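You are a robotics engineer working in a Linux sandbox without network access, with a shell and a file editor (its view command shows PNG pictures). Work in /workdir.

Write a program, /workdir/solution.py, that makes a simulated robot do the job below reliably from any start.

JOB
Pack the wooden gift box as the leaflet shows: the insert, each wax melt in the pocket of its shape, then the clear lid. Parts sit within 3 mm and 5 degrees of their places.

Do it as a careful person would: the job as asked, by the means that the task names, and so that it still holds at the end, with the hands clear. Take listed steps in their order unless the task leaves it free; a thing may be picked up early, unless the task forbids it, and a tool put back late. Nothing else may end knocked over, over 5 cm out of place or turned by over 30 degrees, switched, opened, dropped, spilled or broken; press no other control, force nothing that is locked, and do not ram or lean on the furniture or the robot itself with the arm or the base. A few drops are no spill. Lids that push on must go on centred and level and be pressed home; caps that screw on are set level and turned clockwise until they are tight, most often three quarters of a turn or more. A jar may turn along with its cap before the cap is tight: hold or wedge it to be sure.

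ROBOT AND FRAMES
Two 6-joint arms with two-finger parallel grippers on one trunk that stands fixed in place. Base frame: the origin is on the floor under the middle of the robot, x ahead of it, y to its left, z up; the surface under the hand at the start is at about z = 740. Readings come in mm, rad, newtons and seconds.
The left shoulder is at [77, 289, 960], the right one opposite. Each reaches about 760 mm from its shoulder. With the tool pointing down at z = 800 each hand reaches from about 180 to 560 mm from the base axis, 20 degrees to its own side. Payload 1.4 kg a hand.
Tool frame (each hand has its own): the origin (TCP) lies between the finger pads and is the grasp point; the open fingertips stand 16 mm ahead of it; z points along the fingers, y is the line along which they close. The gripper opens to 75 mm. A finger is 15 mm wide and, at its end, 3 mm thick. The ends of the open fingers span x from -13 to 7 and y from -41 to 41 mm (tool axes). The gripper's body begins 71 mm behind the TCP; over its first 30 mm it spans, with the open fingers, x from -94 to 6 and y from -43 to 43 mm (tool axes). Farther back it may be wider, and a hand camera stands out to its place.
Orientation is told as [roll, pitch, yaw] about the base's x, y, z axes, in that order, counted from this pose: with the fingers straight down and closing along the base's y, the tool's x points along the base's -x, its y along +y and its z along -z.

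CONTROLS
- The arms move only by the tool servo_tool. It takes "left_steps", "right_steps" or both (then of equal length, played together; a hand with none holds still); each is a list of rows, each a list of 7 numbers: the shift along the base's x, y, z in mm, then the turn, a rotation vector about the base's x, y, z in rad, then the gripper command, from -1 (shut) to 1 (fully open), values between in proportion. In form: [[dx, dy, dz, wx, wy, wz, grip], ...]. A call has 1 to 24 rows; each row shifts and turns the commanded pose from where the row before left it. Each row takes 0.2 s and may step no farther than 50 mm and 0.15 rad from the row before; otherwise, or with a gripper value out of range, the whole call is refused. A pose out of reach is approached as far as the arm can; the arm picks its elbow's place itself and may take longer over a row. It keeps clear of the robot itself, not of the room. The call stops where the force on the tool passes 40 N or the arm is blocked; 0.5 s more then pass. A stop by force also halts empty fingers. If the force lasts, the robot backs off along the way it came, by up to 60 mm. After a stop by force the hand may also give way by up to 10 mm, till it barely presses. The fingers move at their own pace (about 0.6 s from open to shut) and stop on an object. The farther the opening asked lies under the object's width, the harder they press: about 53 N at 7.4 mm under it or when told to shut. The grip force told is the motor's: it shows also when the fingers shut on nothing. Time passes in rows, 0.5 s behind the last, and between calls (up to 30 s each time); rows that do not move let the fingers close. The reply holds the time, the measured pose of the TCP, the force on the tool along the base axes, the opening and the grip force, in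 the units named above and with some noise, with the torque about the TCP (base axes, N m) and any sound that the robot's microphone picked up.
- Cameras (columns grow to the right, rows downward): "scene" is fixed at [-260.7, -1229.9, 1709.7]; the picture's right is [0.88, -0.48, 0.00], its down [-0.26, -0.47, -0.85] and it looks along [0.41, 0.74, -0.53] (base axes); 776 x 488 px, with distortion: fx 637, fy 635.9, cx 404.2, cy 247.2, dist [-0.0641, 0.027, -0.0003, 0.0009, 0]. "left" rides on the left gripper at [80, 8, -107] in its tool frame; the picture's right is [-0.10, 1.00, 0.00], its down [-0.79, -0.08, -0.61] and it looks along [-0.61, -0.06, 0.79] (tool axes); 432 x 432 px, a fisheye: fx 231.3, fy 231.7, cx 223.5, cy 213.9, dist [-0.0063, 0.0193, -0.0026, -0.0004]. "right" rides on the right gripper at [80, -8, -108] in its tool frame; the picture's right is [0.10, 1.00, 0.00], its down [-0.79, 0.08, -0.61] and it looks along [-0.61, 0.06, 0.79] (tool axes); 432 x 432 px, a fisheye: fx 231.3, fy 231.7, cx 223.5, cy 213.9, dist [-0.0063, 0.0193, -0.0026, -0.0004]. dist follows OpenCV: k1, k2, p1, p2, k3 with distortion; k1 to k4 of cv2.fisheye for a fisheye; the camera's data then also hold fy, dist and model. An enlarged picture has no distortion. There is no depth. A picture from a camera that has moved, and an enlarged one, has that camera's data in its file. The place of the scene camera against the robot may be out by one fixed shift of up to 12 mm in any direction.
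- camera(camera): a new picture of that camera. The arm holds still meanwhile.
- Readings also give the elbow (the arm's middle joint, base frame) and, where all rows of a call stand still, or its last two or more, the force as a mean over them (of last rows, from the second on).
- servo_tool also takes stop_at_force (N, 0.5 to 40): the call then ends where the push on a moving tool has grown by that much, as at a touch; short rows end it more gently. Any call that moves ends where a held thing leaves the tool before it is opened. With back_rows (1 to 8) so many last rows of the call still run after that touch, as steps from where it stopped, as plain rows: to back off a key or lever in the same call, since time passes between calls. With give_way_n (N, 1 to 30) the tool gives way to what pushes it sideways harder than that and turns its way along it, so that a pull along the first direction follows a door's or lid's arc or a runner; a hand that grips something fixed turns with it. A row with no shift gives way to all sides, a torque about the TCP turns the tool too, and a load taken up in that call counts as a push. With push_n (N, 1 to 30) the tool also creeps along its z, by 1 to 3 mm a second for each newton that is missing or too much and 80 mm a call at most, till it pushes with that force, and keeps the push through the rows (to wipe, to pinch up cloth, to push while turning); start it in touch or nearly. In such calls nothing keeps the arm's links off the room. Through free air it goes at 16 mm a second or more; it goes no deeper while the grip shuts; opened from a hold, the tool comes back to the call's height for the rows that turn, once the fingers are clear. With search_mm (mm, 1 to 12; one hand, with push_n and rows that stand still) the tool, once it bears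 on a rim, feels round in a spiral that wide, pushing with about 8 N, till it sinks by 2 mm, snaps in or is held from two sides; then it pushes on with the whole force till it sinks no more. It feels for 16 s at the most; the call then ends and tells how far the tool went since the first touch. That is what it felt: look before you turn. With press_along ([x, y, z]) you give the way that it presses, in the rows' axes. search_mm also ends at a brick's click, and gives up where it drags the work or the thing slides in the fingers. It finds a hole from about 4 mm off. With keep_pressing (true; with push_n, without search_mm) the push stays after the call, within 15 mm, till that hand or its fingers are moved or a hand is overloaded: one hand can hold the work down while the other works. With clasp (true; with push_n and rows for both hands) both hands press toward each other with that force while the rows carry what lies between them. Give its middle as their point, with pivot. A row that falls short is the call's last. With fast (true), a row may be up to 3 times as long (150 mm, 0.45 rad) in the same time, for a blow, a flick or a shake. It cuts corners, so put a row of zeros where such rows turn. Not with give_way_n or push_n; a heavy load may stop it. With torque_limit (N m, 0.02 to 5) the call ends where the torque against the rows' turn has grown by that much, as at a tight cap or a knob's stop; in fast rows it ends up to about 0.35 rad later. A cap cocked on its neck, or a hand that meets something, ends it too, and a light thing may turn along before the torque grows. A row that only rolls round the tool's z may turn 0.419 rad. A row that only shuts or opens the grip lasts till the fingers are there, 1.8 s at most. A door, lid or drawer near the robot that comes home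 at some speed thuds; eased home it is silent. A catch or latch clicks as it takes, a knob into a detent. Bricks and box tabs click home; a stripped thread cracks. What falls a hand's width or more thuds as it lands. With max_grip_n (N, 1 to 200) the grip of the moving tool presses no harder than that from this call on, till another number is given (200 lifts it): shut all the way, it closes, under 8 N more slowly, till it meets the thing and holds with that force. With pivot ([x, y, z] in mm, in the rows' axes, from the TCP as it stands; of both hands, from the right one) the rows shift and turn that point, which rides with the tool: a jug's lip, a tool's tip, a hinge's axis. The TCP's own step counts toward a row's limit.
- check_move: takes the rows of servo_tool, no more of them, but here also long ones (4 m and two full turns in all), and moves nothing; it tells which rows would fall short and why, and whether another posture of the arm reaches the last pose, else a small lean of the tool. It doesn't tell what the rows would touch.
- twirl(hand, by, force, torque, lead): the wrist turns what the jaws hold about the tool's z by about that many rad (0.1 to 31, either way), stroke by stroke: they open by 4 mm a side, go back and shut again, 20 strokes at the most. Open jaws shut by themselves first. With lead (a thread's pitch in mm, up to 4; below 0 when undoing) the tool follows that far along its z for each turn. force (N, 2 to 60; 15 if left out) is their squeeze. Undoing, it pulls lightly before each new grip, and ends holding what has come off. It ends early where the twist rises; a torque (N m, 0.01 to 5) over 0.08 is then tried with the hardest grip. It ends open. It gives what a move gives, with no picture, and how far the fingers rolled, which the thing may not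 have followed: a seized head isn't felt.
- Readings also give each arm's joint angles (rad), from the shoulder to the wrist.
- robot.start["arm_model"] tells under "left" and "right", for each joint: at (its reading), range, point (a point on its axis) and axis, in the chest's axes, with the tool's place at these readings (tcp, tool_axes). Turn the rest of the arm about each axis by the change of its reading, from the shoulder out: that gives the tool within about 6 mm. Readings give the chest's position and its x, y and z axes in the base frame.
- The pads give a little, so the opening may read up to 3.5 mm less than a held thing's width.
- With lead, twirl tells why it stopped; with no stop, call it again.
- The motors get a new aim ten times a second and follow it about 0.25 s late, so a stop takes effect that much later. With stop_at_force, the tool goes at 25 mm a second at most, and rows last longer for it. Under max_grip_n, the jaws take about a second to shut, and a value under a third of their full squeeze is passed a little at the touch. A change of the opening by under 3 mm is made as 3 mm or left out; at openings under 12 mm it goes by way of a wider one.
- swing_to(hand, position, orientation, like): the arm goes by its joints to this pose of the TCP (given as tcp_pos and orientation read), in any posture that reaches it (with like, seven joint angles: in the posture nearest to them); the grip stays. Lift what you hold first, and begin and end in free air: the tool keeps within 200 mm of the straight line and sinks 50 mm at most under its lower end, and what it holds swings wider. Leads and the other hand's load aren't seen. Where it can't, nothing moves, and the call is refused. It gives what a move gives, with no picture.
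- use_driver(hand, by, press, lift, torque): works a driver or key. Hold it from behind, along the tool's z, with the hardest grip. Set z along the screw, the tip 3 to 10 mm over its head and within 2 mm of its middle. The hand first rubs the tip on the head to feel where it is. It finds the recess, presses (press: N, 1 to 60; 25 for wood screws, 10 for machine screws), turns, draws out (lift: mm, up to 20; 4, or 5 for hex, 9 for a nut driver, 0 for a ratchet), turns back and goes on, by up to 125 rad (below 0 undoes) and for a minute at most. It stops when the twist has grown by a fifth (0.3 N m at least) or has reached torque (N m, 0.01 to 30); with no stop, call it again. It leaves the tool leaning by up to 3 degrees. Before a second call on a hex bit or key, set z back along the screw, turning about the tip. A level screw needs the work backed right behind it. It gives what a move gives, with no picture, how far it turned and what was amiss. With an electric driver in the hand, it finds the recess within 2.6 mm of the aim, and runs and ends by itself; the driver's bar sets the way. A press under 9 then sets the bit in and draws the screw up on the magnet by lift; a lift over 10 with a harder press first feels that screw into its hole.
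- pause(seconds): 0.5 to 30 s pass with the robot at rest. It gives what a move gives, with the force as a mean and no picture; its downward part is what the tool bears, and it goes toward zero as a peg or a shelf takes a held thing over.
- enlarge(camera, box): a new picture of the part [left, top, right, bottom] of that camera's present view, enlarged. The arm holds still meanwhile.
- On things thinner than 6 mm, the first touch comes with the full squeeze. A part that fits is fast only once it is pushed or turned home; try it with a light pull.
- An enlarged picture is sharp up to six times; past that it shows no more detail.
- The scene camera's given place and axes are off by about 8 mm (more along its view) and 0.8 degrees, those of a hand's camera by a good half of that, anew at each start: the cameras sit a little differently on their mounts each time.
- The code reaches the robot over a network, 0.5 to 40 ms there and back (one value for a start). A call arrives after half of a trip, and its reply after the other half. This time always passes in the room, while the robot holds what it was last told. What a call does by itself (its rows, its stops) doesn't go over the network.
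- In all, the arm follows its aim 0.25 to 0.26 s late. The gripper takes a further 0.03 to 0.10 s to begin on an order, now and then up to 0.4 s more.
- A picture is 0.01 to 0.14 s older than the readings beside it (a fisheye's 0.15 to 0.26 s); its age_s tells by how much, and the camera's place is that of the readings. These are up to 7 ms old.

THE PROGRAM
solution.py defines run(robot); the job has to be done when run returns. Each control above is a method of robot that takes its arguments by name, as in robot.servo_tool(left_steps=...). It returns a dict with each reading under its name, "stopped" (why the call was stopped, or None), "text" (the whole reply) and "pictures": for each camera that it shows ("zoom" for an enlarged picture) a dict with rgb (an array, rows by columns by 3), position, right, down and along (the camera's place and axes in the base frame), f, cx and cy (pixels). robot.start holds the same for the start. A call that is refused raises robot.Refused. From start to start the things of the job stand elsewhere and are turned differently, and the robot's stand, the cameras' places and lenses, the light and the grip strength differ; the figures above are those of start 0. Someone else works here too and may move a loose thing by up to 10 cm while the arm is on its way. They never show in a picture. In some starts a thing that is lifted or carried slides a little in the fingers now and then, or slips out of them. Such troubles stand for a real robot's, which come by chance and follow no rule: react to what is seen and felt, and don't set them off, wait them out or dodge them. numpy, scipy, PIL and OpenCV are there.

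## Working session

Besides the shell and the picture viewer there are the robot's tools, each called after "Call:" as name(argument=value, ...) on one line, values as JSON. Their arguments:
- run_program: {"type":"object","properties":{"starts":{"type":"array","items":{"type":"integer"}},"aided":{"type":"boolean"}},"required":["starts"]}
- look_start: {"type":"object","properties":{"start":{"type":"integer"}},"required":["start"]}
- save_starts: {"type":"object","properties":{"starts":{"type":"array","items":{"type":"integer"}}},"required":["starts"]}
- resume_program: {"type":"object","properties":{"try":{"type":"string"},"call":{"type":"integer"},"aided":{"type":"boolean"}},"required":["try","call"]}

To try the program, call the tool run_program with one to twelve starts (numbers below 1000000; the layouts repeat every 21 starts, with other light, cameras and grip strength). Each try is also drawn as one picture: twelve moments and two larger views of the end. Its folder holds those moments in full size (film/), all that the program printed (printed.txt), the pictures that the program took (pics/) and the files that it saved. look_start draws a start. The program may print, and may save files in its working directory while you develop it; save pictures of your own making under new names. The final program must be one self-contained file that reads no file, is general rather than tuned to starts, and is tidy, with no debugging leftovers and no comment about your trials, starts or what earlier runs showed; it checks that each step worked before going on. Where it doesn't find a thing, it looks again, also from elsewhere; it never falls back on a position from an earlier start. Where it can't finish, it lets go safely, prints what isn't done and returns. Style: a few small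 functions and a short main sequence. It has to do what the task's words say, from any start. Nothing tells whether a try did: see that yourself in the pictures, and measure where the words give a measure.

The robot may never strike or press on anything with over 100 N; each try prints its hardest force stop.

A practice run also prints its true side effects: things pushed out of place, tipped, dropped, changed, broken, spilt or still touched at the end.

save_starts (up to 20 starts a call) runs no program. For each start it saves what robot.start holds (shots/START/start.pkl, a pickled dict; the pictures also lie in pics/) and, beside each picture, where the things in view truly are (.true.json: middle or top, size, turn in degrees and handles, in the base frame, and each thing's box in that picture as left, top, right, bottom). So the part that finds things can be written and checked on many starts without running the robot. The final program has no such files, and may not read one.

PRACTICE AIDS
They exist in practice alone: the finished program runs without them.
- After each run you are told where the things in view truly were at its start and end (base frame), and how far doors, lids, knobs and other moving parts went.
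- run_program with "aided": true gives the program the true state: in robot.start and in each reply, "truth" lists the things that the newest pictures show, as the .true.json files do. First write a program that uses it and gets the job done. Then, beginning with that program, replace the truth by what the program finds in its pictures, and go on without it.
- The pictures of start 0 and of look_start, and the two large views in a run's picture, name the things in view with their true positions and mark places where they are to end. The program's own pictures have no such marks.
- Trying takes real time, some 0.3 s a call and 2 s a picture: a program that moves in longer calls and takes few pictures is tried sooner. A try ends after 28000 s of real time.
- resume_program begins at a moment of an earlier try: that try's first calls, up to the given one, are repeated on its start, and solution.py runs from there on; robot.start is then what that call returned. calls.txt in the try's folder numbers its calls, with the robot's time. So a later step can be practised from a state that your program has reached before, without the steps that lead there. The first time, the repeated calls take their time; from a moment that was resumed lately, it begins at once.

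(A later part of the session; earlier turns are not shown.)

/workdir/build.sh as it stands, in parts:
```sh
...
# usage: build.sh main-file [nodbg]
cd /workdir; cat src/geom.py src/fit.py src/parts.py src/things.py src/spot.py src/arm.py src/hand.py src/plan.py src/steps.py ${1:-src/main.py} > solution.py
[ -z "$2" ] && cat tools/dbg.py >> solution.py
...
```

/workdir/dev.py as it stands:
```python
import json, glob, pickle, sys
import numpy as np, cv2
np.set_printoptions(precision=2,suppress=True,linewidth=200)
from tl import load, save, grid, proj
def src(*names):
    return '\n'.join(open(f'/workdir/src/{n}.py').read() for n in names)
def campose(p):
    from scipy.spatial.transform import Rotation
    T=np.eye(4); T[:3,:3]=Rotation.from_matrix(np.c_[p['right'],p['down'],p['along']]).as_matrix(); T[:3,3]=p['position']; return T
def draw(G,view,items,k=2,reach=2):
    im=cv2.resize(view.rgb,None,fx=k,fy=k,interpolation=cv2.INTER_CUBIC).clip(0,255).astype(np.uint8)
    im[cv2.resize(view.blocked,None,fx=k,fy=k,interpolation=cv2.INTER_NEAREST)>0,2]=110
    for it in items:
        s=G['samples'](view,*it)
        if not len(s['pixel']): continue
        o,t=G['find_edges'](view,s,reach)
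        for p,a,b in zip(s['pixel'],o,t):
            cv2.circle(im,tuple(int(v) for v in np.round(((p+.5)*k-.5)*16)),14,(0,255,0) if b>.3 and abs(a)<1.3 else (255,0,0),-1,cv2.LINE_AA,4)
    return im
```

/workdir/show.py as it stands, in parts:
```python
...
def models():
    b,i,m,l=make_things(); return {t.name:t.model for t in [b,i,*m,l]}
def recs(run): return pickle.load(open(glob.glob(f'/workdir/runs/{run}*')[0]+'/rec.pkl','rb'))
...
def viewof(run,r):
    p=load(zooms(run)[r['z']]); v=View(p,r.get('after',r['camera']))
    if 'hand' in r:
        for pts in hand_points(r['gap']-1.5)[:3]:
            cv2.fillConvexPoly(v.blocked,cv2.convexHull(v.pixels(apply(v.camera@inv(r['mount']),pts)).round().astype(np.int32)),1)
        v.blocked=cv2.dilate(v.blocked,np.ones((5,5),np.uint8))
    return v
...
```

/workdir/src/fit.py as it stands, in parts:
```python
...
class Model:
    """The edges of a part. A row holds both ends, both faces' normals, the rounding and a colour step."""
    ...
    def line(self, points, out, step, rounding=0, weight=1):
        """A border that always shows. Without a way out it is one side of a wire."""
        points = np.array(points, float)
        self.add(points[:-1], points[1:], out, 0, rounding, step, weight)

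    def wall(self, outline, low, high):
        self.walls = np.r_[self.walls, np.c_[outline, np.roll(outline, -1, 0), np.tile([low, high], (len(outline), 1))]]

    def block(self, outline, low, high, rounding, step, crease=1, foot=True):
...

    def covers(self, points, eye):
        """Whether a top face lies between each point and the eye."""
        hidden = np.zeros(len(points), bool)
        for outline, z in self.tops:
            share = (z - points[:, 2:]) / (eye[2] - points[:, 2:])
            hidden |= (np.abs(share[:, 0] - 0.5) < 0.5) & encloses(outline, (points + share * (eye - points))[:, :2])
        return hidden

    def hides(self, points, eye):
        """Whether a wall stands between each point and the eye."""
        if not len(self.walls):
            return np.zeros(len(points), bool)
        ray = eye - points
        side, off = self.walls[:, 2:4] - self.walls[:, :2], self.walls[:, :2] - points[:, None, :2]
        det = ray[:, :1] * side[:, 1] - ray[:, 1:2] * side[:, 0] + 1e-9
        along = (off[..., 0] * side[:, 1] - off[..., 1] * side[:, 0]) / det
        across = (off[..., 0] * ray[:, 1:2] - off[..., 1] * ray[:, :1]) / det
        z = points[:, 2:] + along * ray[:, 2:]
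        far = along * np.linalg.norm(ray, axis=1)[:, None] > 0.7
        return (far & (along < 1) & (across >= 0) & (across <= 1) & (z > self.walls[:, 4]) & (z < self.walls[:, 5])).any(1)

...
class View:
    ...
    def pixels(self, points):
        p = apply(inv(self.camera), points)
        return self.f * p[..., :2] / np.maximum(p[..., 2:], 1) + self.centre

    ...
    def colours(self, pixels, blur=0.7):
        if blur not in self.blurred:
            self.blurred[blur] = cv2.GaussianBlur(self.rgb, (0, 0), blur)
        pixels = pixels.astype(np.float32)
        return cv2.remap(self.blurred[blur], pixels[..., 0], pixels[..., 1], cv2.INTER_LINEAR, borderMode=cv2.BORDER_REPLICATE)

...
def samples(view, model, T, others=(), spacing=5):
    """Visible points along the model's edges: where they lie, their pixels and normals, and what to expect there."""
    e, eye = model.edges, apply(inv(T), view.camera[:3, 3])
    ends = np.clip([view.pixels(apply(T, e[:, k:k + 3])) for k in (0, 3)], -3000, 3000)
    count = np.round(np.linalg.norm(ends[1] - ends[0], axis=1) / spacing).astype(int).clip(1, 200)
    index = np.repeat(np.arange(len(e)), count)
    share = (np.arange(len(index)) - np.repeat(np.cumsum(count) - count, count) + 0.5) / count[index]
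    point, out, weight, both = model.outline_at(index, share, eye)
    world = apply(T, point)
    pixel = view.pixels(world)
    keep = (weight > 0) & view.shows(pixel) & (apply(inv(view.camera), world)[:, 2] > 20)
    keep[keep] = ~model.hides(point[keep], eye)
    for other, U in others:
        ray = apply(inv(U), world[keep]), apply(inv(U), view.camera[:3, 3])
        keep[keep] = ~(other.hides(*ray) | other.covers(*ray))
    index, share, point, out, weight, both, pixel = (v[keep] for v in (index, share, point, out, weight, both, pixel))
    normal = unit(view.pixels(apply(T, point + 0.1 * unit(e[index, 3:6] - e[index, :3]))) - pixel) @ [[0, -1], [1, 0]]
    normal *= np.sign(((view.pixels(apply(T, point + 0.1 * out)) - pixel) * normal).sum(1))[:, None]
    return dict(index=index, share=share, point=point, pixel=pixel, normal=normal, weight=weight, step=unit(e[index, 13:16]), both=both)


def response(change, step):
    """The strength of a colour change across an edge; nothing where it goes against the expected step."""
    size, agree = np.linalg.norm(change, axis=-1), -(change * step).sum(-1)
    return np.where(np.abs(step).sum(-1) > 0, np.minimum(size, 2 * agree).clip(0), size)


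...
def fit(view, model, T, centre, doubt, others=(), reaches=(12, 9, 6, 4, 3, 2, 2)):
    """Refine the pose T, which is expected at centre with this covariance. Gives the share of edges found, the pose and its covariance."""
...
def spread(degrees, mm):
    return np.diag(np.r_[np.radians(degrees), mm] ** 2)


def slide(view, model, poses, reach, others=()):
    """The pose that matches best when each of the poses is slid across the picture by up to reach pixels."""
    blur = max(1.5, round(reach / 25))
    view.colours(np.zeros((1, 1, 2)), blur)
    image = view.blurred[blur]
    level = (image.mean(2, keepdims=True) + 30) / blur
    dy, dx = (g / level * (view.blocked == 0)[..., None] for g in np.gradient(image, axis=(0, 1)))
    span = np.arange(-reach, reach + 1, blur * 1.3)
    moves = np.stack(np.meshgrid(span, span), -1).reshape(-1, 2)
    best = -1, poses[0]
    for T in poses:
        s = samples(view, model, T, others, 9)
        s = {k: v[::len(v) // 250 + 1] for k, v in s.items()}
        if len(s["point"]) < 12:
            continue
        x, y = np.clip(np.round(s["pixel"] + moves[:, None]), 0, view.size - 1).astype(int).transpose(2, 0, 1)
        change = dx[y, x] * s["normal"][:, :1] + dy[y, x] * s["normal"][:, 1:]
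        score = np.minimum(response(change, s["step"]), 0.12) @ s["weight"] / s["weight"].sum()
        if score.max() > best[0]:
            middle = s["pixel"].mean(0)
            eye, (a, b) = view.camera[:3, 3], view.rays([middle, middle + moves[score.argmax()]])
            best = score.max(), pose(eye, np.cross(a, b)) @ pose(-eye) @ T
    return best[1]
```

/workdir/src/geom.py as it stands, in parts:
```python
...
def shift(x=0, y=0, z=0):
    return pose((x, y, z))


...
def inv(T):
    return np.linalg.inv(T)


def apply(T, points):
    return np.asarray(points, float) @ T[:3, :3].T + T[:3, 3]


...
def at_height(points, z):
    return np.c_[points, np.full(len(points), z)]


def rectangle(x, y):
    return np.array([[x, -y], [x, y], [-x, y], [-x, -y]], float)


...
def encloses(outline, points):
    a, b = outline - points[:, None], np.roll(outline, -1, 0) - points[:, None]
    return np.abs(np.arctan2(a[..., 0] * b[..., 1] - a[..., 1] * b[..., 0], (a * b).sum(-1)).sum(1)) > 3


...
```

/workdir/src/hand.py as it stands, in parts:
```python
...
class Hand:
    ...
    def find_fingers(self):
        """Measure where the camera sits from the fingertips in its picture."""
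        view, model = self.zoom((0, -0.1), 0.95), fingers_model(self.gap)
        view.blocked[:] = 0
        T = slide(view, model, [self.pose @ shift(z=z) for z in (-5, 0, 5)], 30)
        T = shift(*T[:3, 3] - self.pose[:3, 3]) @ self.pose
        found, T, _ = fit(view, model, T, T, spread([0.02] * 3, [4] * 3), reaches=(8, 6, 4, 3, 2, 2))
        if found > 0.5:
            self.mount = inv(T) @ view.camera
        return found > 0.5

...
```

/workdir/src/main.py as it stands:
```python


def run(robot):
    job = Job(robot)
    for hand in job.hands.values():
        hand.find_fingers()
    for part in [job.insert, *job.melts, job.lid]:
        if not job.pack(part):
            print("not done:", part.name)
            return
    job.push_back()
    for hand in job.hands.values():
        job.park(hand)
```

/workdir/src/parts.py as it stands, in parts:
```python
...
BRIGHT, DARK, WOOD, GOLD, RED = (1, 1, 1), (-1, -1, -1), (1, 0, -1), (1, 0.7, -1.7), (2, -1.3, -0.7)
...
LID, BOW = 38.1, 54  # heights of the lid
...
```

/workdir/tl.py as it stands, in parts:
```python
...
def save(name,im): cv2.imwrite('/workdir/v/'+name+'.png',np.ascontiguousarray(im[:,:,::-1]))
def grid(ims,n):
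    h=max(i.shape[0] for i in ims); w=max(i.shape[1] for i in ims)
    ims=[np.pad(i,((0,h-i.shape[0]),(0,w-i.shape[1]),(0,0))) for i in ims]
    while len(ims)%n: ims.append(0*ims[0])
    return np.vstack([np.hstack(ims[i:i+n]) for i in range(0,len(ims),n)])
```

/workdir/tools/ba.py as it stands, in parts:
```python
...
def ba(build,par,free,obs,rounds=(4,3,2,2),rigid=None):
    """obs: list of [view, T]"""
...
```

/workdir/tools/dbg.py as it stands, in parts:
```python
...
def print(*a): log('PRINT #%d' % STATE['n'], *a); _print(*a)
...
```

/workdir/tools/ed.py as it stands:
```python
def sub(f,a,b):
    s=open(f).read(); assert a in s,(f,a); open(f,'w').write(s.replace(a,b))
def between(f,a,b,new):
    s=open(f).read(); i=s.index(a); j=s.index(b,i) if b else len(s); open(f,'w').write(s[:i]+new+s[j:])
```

View /workdir/v/f.png

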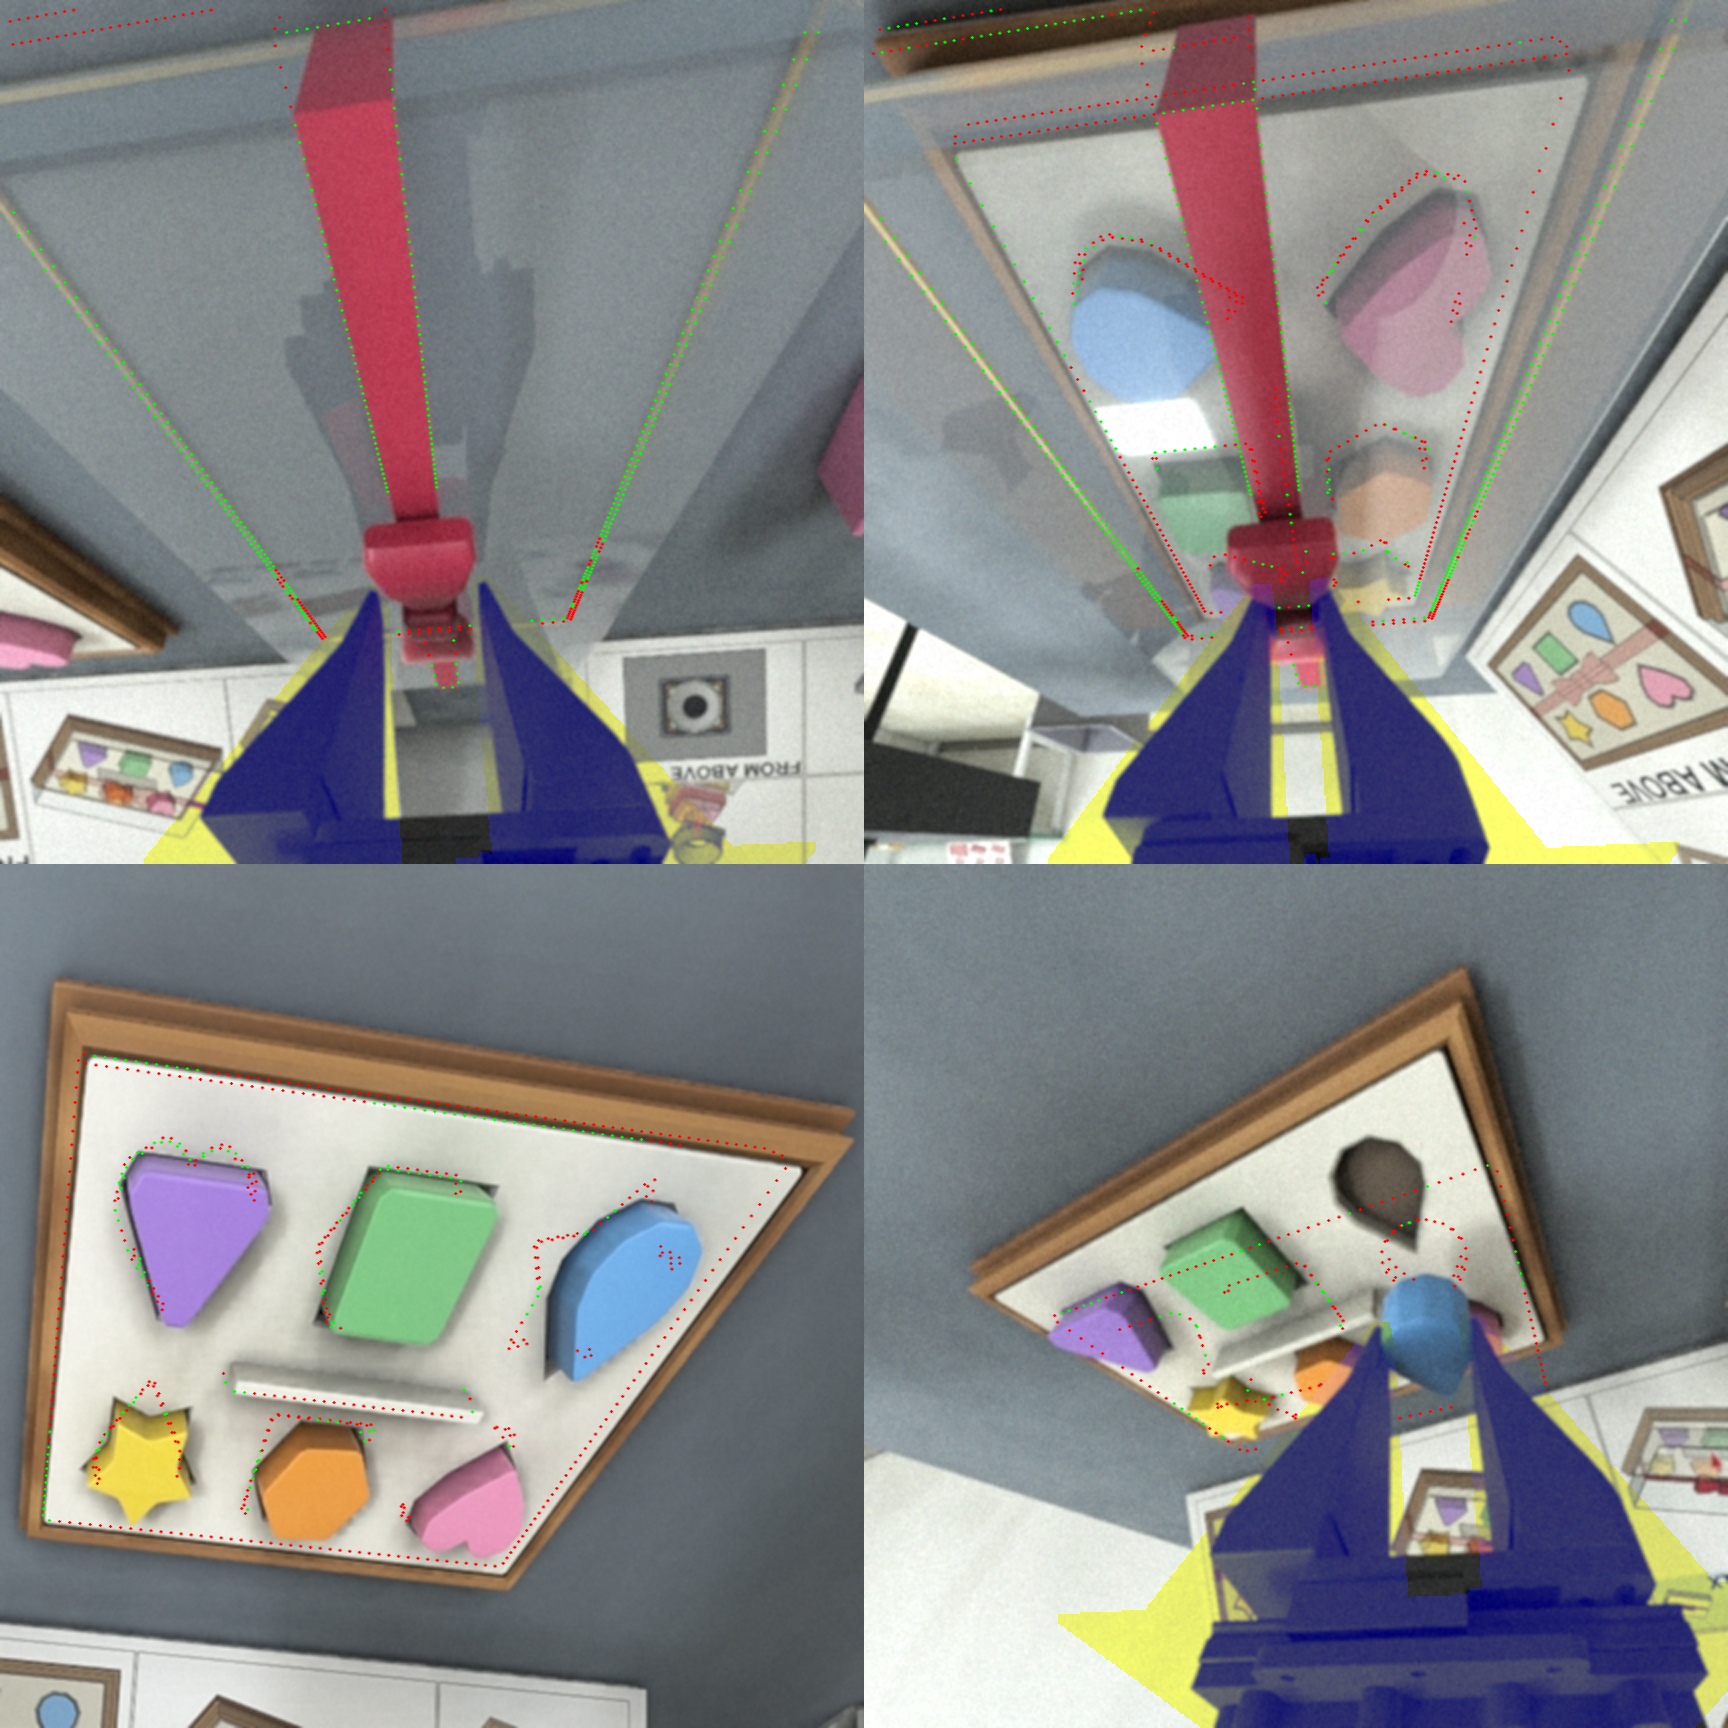

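```bash
cd /workdir
cat > /tmp/a.py <<'E'
import sys; sys.path.insert(0,'/workdir')
import show; from show import *
R=recs('019'); ims=[]
rs=[r for r in R if r['name']=='lid' and r.get('ok')]
print([(r['n'],r['side'],round(max(r['found']),2)) for r in rs])
for r in [rs[k] for k in (0,1,2,3,7,8,9,14)]:
    v=viewof('019',r); c=v.pixels(apply(r['pose'],[0,0,46])); s=v.f*48/np.linalg.norm(r['pose'][:3,3]+[0,0,46]-v.camera[:3,3])
    A=np.array([[215/s,0,215-c[0]*215/s],[0,215/s,215-c[1]*215/s]])
    ims.append(cv2.warpAffine(v.rgb.astype(np.uint8),A,(430,430),flags=cv2.INTER_CUBIC))
save('f',grid(ims,4))
E
python3 /tmp/a.py
```

```text
[(9, 'left', np.float64(0.77)), (871, 'left', np.float64(0.78)), (873, 'left', np.float64(0.75)), (879, 'left', np.float64(0.74)), (882, 'left', np.float64(0.75)), (887, 'left', np.float64(0.8)), (944, 'left', np.float64(0.73)), (949, 'left', np.float64(0.82)), (956, 'right', np.float64(0.85)), (962, 'right', np.float64(0.85)), (968, 'right', np.float64(0.87)), (974, 'right', np.float64(0.82)), (977, 'right', np.float64(0.87)), (982, 'right', np.float64(0.92)), (998, 'right', np.float64(0.94)), (1012, 'right', np.float64(0.86)), (1017, 'right', np.float64(0.82)), (1020, 'right', np.float64(0.76)), (1026, 'right', np.float64(0.69)), (1032, 'right', np.float64(0.78)), (1038, 'right', np.float64(0.77)), (1041, 'right', np.float64(0.87)), (1046, 'right', np.float64(0.86)), (1061, 'right', np.float64(0.82)), (1075, 'right', np.float64(0.89))]
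```

View /workdir/v/f.png

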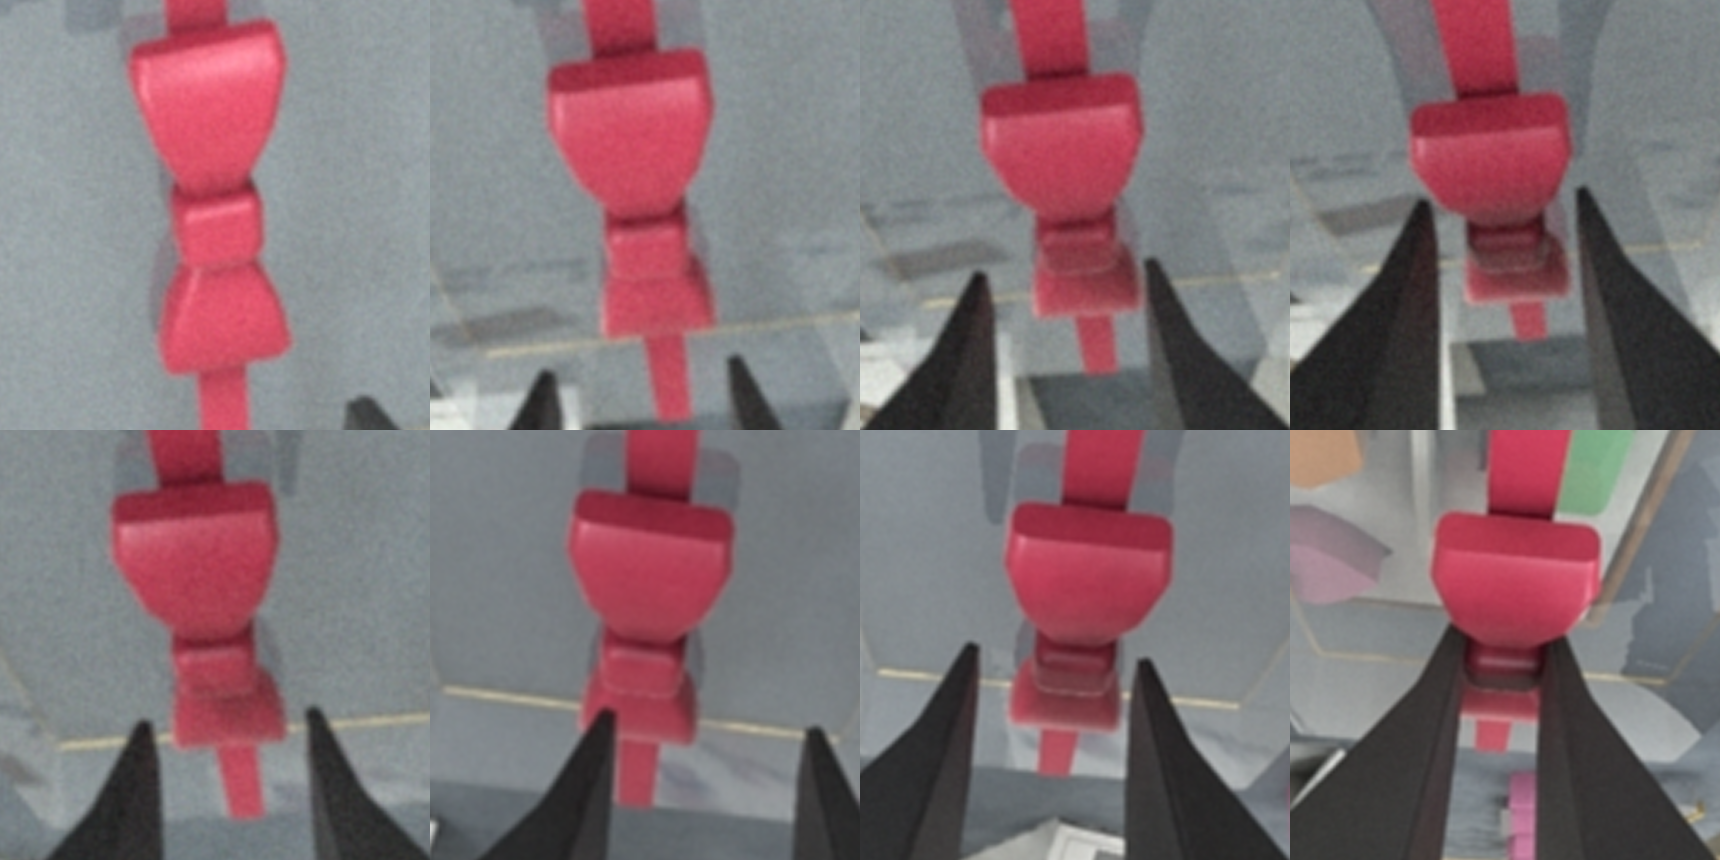

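```bash
cd /workdir && PYTHONPATH=tools python3 - <<'E'
from ed import *
f='src/fit.py'
between(f,'def slide(',None,'''def slide(view, model, poses, off, others=()):
    """The pose that matches best when each of the poses is slid in its own plane by up to off mm."""
    scale = view.f / np.linalg.norm(poses[0][:3, 3] - view.camera[:3, 3])
    blur = max(1.5, round(off * scale / 20))
    view.colours(np.zeros((1, 1, 2)), blur)
    image = view.blurred[blur]
    level = (image.mean(2, keepdims=True) + 30) / blur
    dy, dx = (g / level * (view.blocked == 0)[..., None] for g in np.gradient(image, axis=(0, 1)))
    span = np.linspace(-off, off, 2 * int(off * scale / blur / 1.2) + 1)
    moves = at_height(np.stack(np.meshgrid(span, span), -1).reshape(-1, 2), 0)
    best = -1, poses[0]
    for T in poses:
        s = samples(view, model, T, others, 9)
        s = {k: v[::len(v) // 250 + 1] for k, v in s.items()}
        if len(s["point"]) < 12:
            continue
        pixels = view.pixels(apply(T, s["point"]) + (moves @ T[:3, :3].T)[:, None])
        x, y = np.clip(np.round(pixels), 0, view.size - 1).astype(int).transpose(2, 0, 1)
        change = dx[y, x] * s["normal"][:, :1] + dy[y, x] * s["normal"][:, 1:]
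        score = np.minimum(response(change, s["step"]), 0.12) @ s["weight"] / s["weight"].sum()
        if score.max() > best[0]:
            best = score.max(), T @ shift(*moves[score.argmax()])
    return best[1]
''')
between(f,'    def covers(','    def hides(','''    def joined(self, other, T):
        """This model together with another that stands level at pose T."""
        model, flat = Model(), lambda points: points @ T[:2, :2].T + T[:2, 3]
        edges, walls = other.edges.copy(), other.walls.copy()
        for k in (0, 3, 6, 9):
            edges[:, k:k + 3] = edges[:, k:k + 3] @ T[:3, :3].T + T[:3, 3] * (k < 6)
        walls = np.c_[flat(walls[:, :2]), flat(walls[:, 2:4]), walls[:, 4:] + T[2, 3]]
        model.edges, model.walls = np.r_[self.edges, edges], np.r_[self.walls, walls]
        model.tops = self.tops + [(flat(outline), z + T[2, 3]) for outline, z in other.tops]
        return model

    def covers(self, points, eye, own=False):
        """Whether a top face lies between each point and the eye. The model's own points may lie in a pocket of that face."""
        hidden = np.zeros(len(points), bool)
        for outline, z in self.tops:
            share = (z - points[:, 2:]) / (eye[2] - points[:, 2:])
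            behind = (np.abs(share[:, 0] - 0.5) < 0.5) & encloses(outline, (points + share * (eye - points))[:, :2])
            hidden |= behind & ~(own & encloses(outline, points[:, :2]))
        return hidden

''')
sub(f,'keep[keep] = ~model.hides(point[keep], eye)','keep[keep] = ~(model.hides(point[keep], eye) | model.covers(point[keep], eye, True))')
sub('src/hand.py','for z in (-5, 0, 5)], 30)','for z in range(-12, 13, 2)], 9)')
E
cat > /tmp/a.py <<'E'
import sys; sys.path.insert(0,'/workdir'); sys.path.insert(0,'/workdir/tools')
import show; from show import *
from ba import ba
R=recs('019'); M=models(); obs=[]
rs=[r for r in R if r['name']=='lid' and r.get('ok')]
for r in rs:
    v=viewof('019',r); T=slide(v,M['lid'],[r['pose']@shift(z=z) for z in (-3,0,3)],16)
    f,T,_=fit(v,M['lid'],T,T,spread([3,3,5],[9,9,5]))
    print(r['n'],'%.2f %.2f'%(max(r['found']),f),(inv(r['pose'])@T)[:3,3],end=' | ')
    if f>.78: obs.append([v,T])
par=dict(bx=104.8,by=71.7,bz=2.8,rx=106.3,ry=6.,lx=37.,lz=42.,lw=10.5,a=[36.,13.,44.],b=[31.,15.,47.],c=[12.,7.5,49.],ux=36.,uz=52.)
def build(p):
    model, band = Model(), at_height(rectangle(p['bx'], p['by'])[[0, 1, 2, 3, 0]], 2.8)
    model.line(band, 0, GOLD, 0.95); model.line(band[::-1], 0, GOLD, 0.95); rx=p['rx']; ry=p['ry']
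    for x in (1, -1):
        model.wall(np.array([(105 * x, -7), (105 * x, 7)]), 0, LID - 1)
        model.line([(rx * x, -5, LID), (rx * x, 5, LID)], (x, 0, 0), RED)
        for y in (1, -1):
            model.line([(42 * x, ry * y, LID), (rx * x, ry * y, LID), (rx * x, ry * y, 2)], (0, y, 0), RED)
        model.block(np.array([(p['c'][0],-p['c'][1]),(p['b'][0],-p['b'][1]),(p['lx'],-p['a'][1]),(p['lx'],p['a'][1]),(p['b'][0],p['b'][1]),(p['c'][0],p['c'][1])])*x,p['lz'],p['uz'],1.5,RED,0.3)
    return model
p=ba(build,par,['bx','by','rx','ry','lx','lz','a','b','c','uz'],obs,rounds=(6,4,3,2,2))
print(p); m=build(p)
print(['%.2f'%fit(v,m,T,T,spread([3,3,5],[9,9,5]),reaches=(2,))[0] for v,T in obs])
save('f',grid([draw(globals(),obs[k][0],[(m,obs[k][1])],k=2) for k in (0,3,8,-3)],2))
E
python3 /tmp/a.py
```

```text
9 0.77 0.78 [0.11 0.18 0.34] | 871 0.78 0.76 [-1.46 -0.06 -0.5 ] | 873 0.75 0.87 [-4.34 -0.09 -0.8 ] | 879 0.74 0.86 [-5.05 -0.02 -0.66] | 882 0.75 0.74 [-0.01  0.    0.01] | 887 0.80 0.79 [-4.43 -0.01  0.02] | 944 0.73 0.84 [-4.87  0.1  -0.74] | 949 0.82 0.81 [ 0.   -0.   -0.02] | 956 0.85 0.82 [ 0.15 -0.21  0.46] | 962 0.85 0.85 [ 0.01 -0.03  0.01] | 968 0.87 0.86 [-0.01  0.01 -0.02] | 974 0.82 0.82 [-0.    0.   -0.02] | 977 0.87 0.86 [0. 0. 0.] | 982 0.92 0.91 [-0.   -0.01  0.  ] | 998 0.94 0.94 [0. 0. 0.] | 1012 0.86 0.86 [ 0.   -0.01 -0.01] | 1017 0.82 0.82 [-0.36 -0.03  0.  ] | 1020 0.76 0.82 [ 0.12  0.07 -1.05] | 1026 0.69 0.84 [-3.07  0.07 -0.53] | 1032 0.78 0.83 [-2.49  0.08 -0.53] | 1038 0.77 0.85 [-2.57 -0.06 -0.65] | 1041 0.87 0.86 [ 0.02 -0.03 -0.15] | 1046 0.86 0.85 [0.01 0.01 0.03] | 1061 0.82 0.80 [-0.01 -0.02 -0.01] | 1075 0.89 0.89 [-0. -0.  0.] | rms 0.2902817709516842 inl 0.574931949658134
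{'bx': array(100.58), 'by': array(69.59), 'bz': array(2.8), 'rx': array(101.97), 'ry': array(5.68), 'lx': array(35.52), 'lz': array(39.3), 'lw': array(10.5), 'a': array([36.  , 13.41, 44.  ]), 'b': array([28.75, 14.24, 47.  ]), 'c': array([10.85,  9.09, 49.  ]), 'ux': array(36.), 'uz': array(49.87)}
['0.85', '0.89', '0.86', '0.87', '0.84', '0.81', '0.88', '0.86', '0.85', '0.87', '0.90', '0.93', '0.87', '0.86', '0.79', '0.84', '0.87', '0.87', '0.85', '0.86', '0.83', '0.89']
```

```bash
cd /workdir && wc -l src/*.py && cat build.sh
```

```text
   37 src/arm.py
  211 src/fit.py
  100 src/geom.py
  184 src/hand.py
   13 src/main.py
   83 src/parts.py
   73 src/plan.py
   40 src/spot.py
  263 src/steps.py
   80 src/things.py
 1084 total
#!/bin/sh
# usage: build.sh main-file [nodbg]
cd /workdir; cat src/geom.py src/fit.py src/parts.py src/things.py src/spot.py src/arm.py src/hand.py src/plan.py src/steps.py ${1:-src/main.py} > solution.py
[ -z "$2" ] && cat tools/dbg.py >> solution.py
python3 -m py_compile solution.py
```

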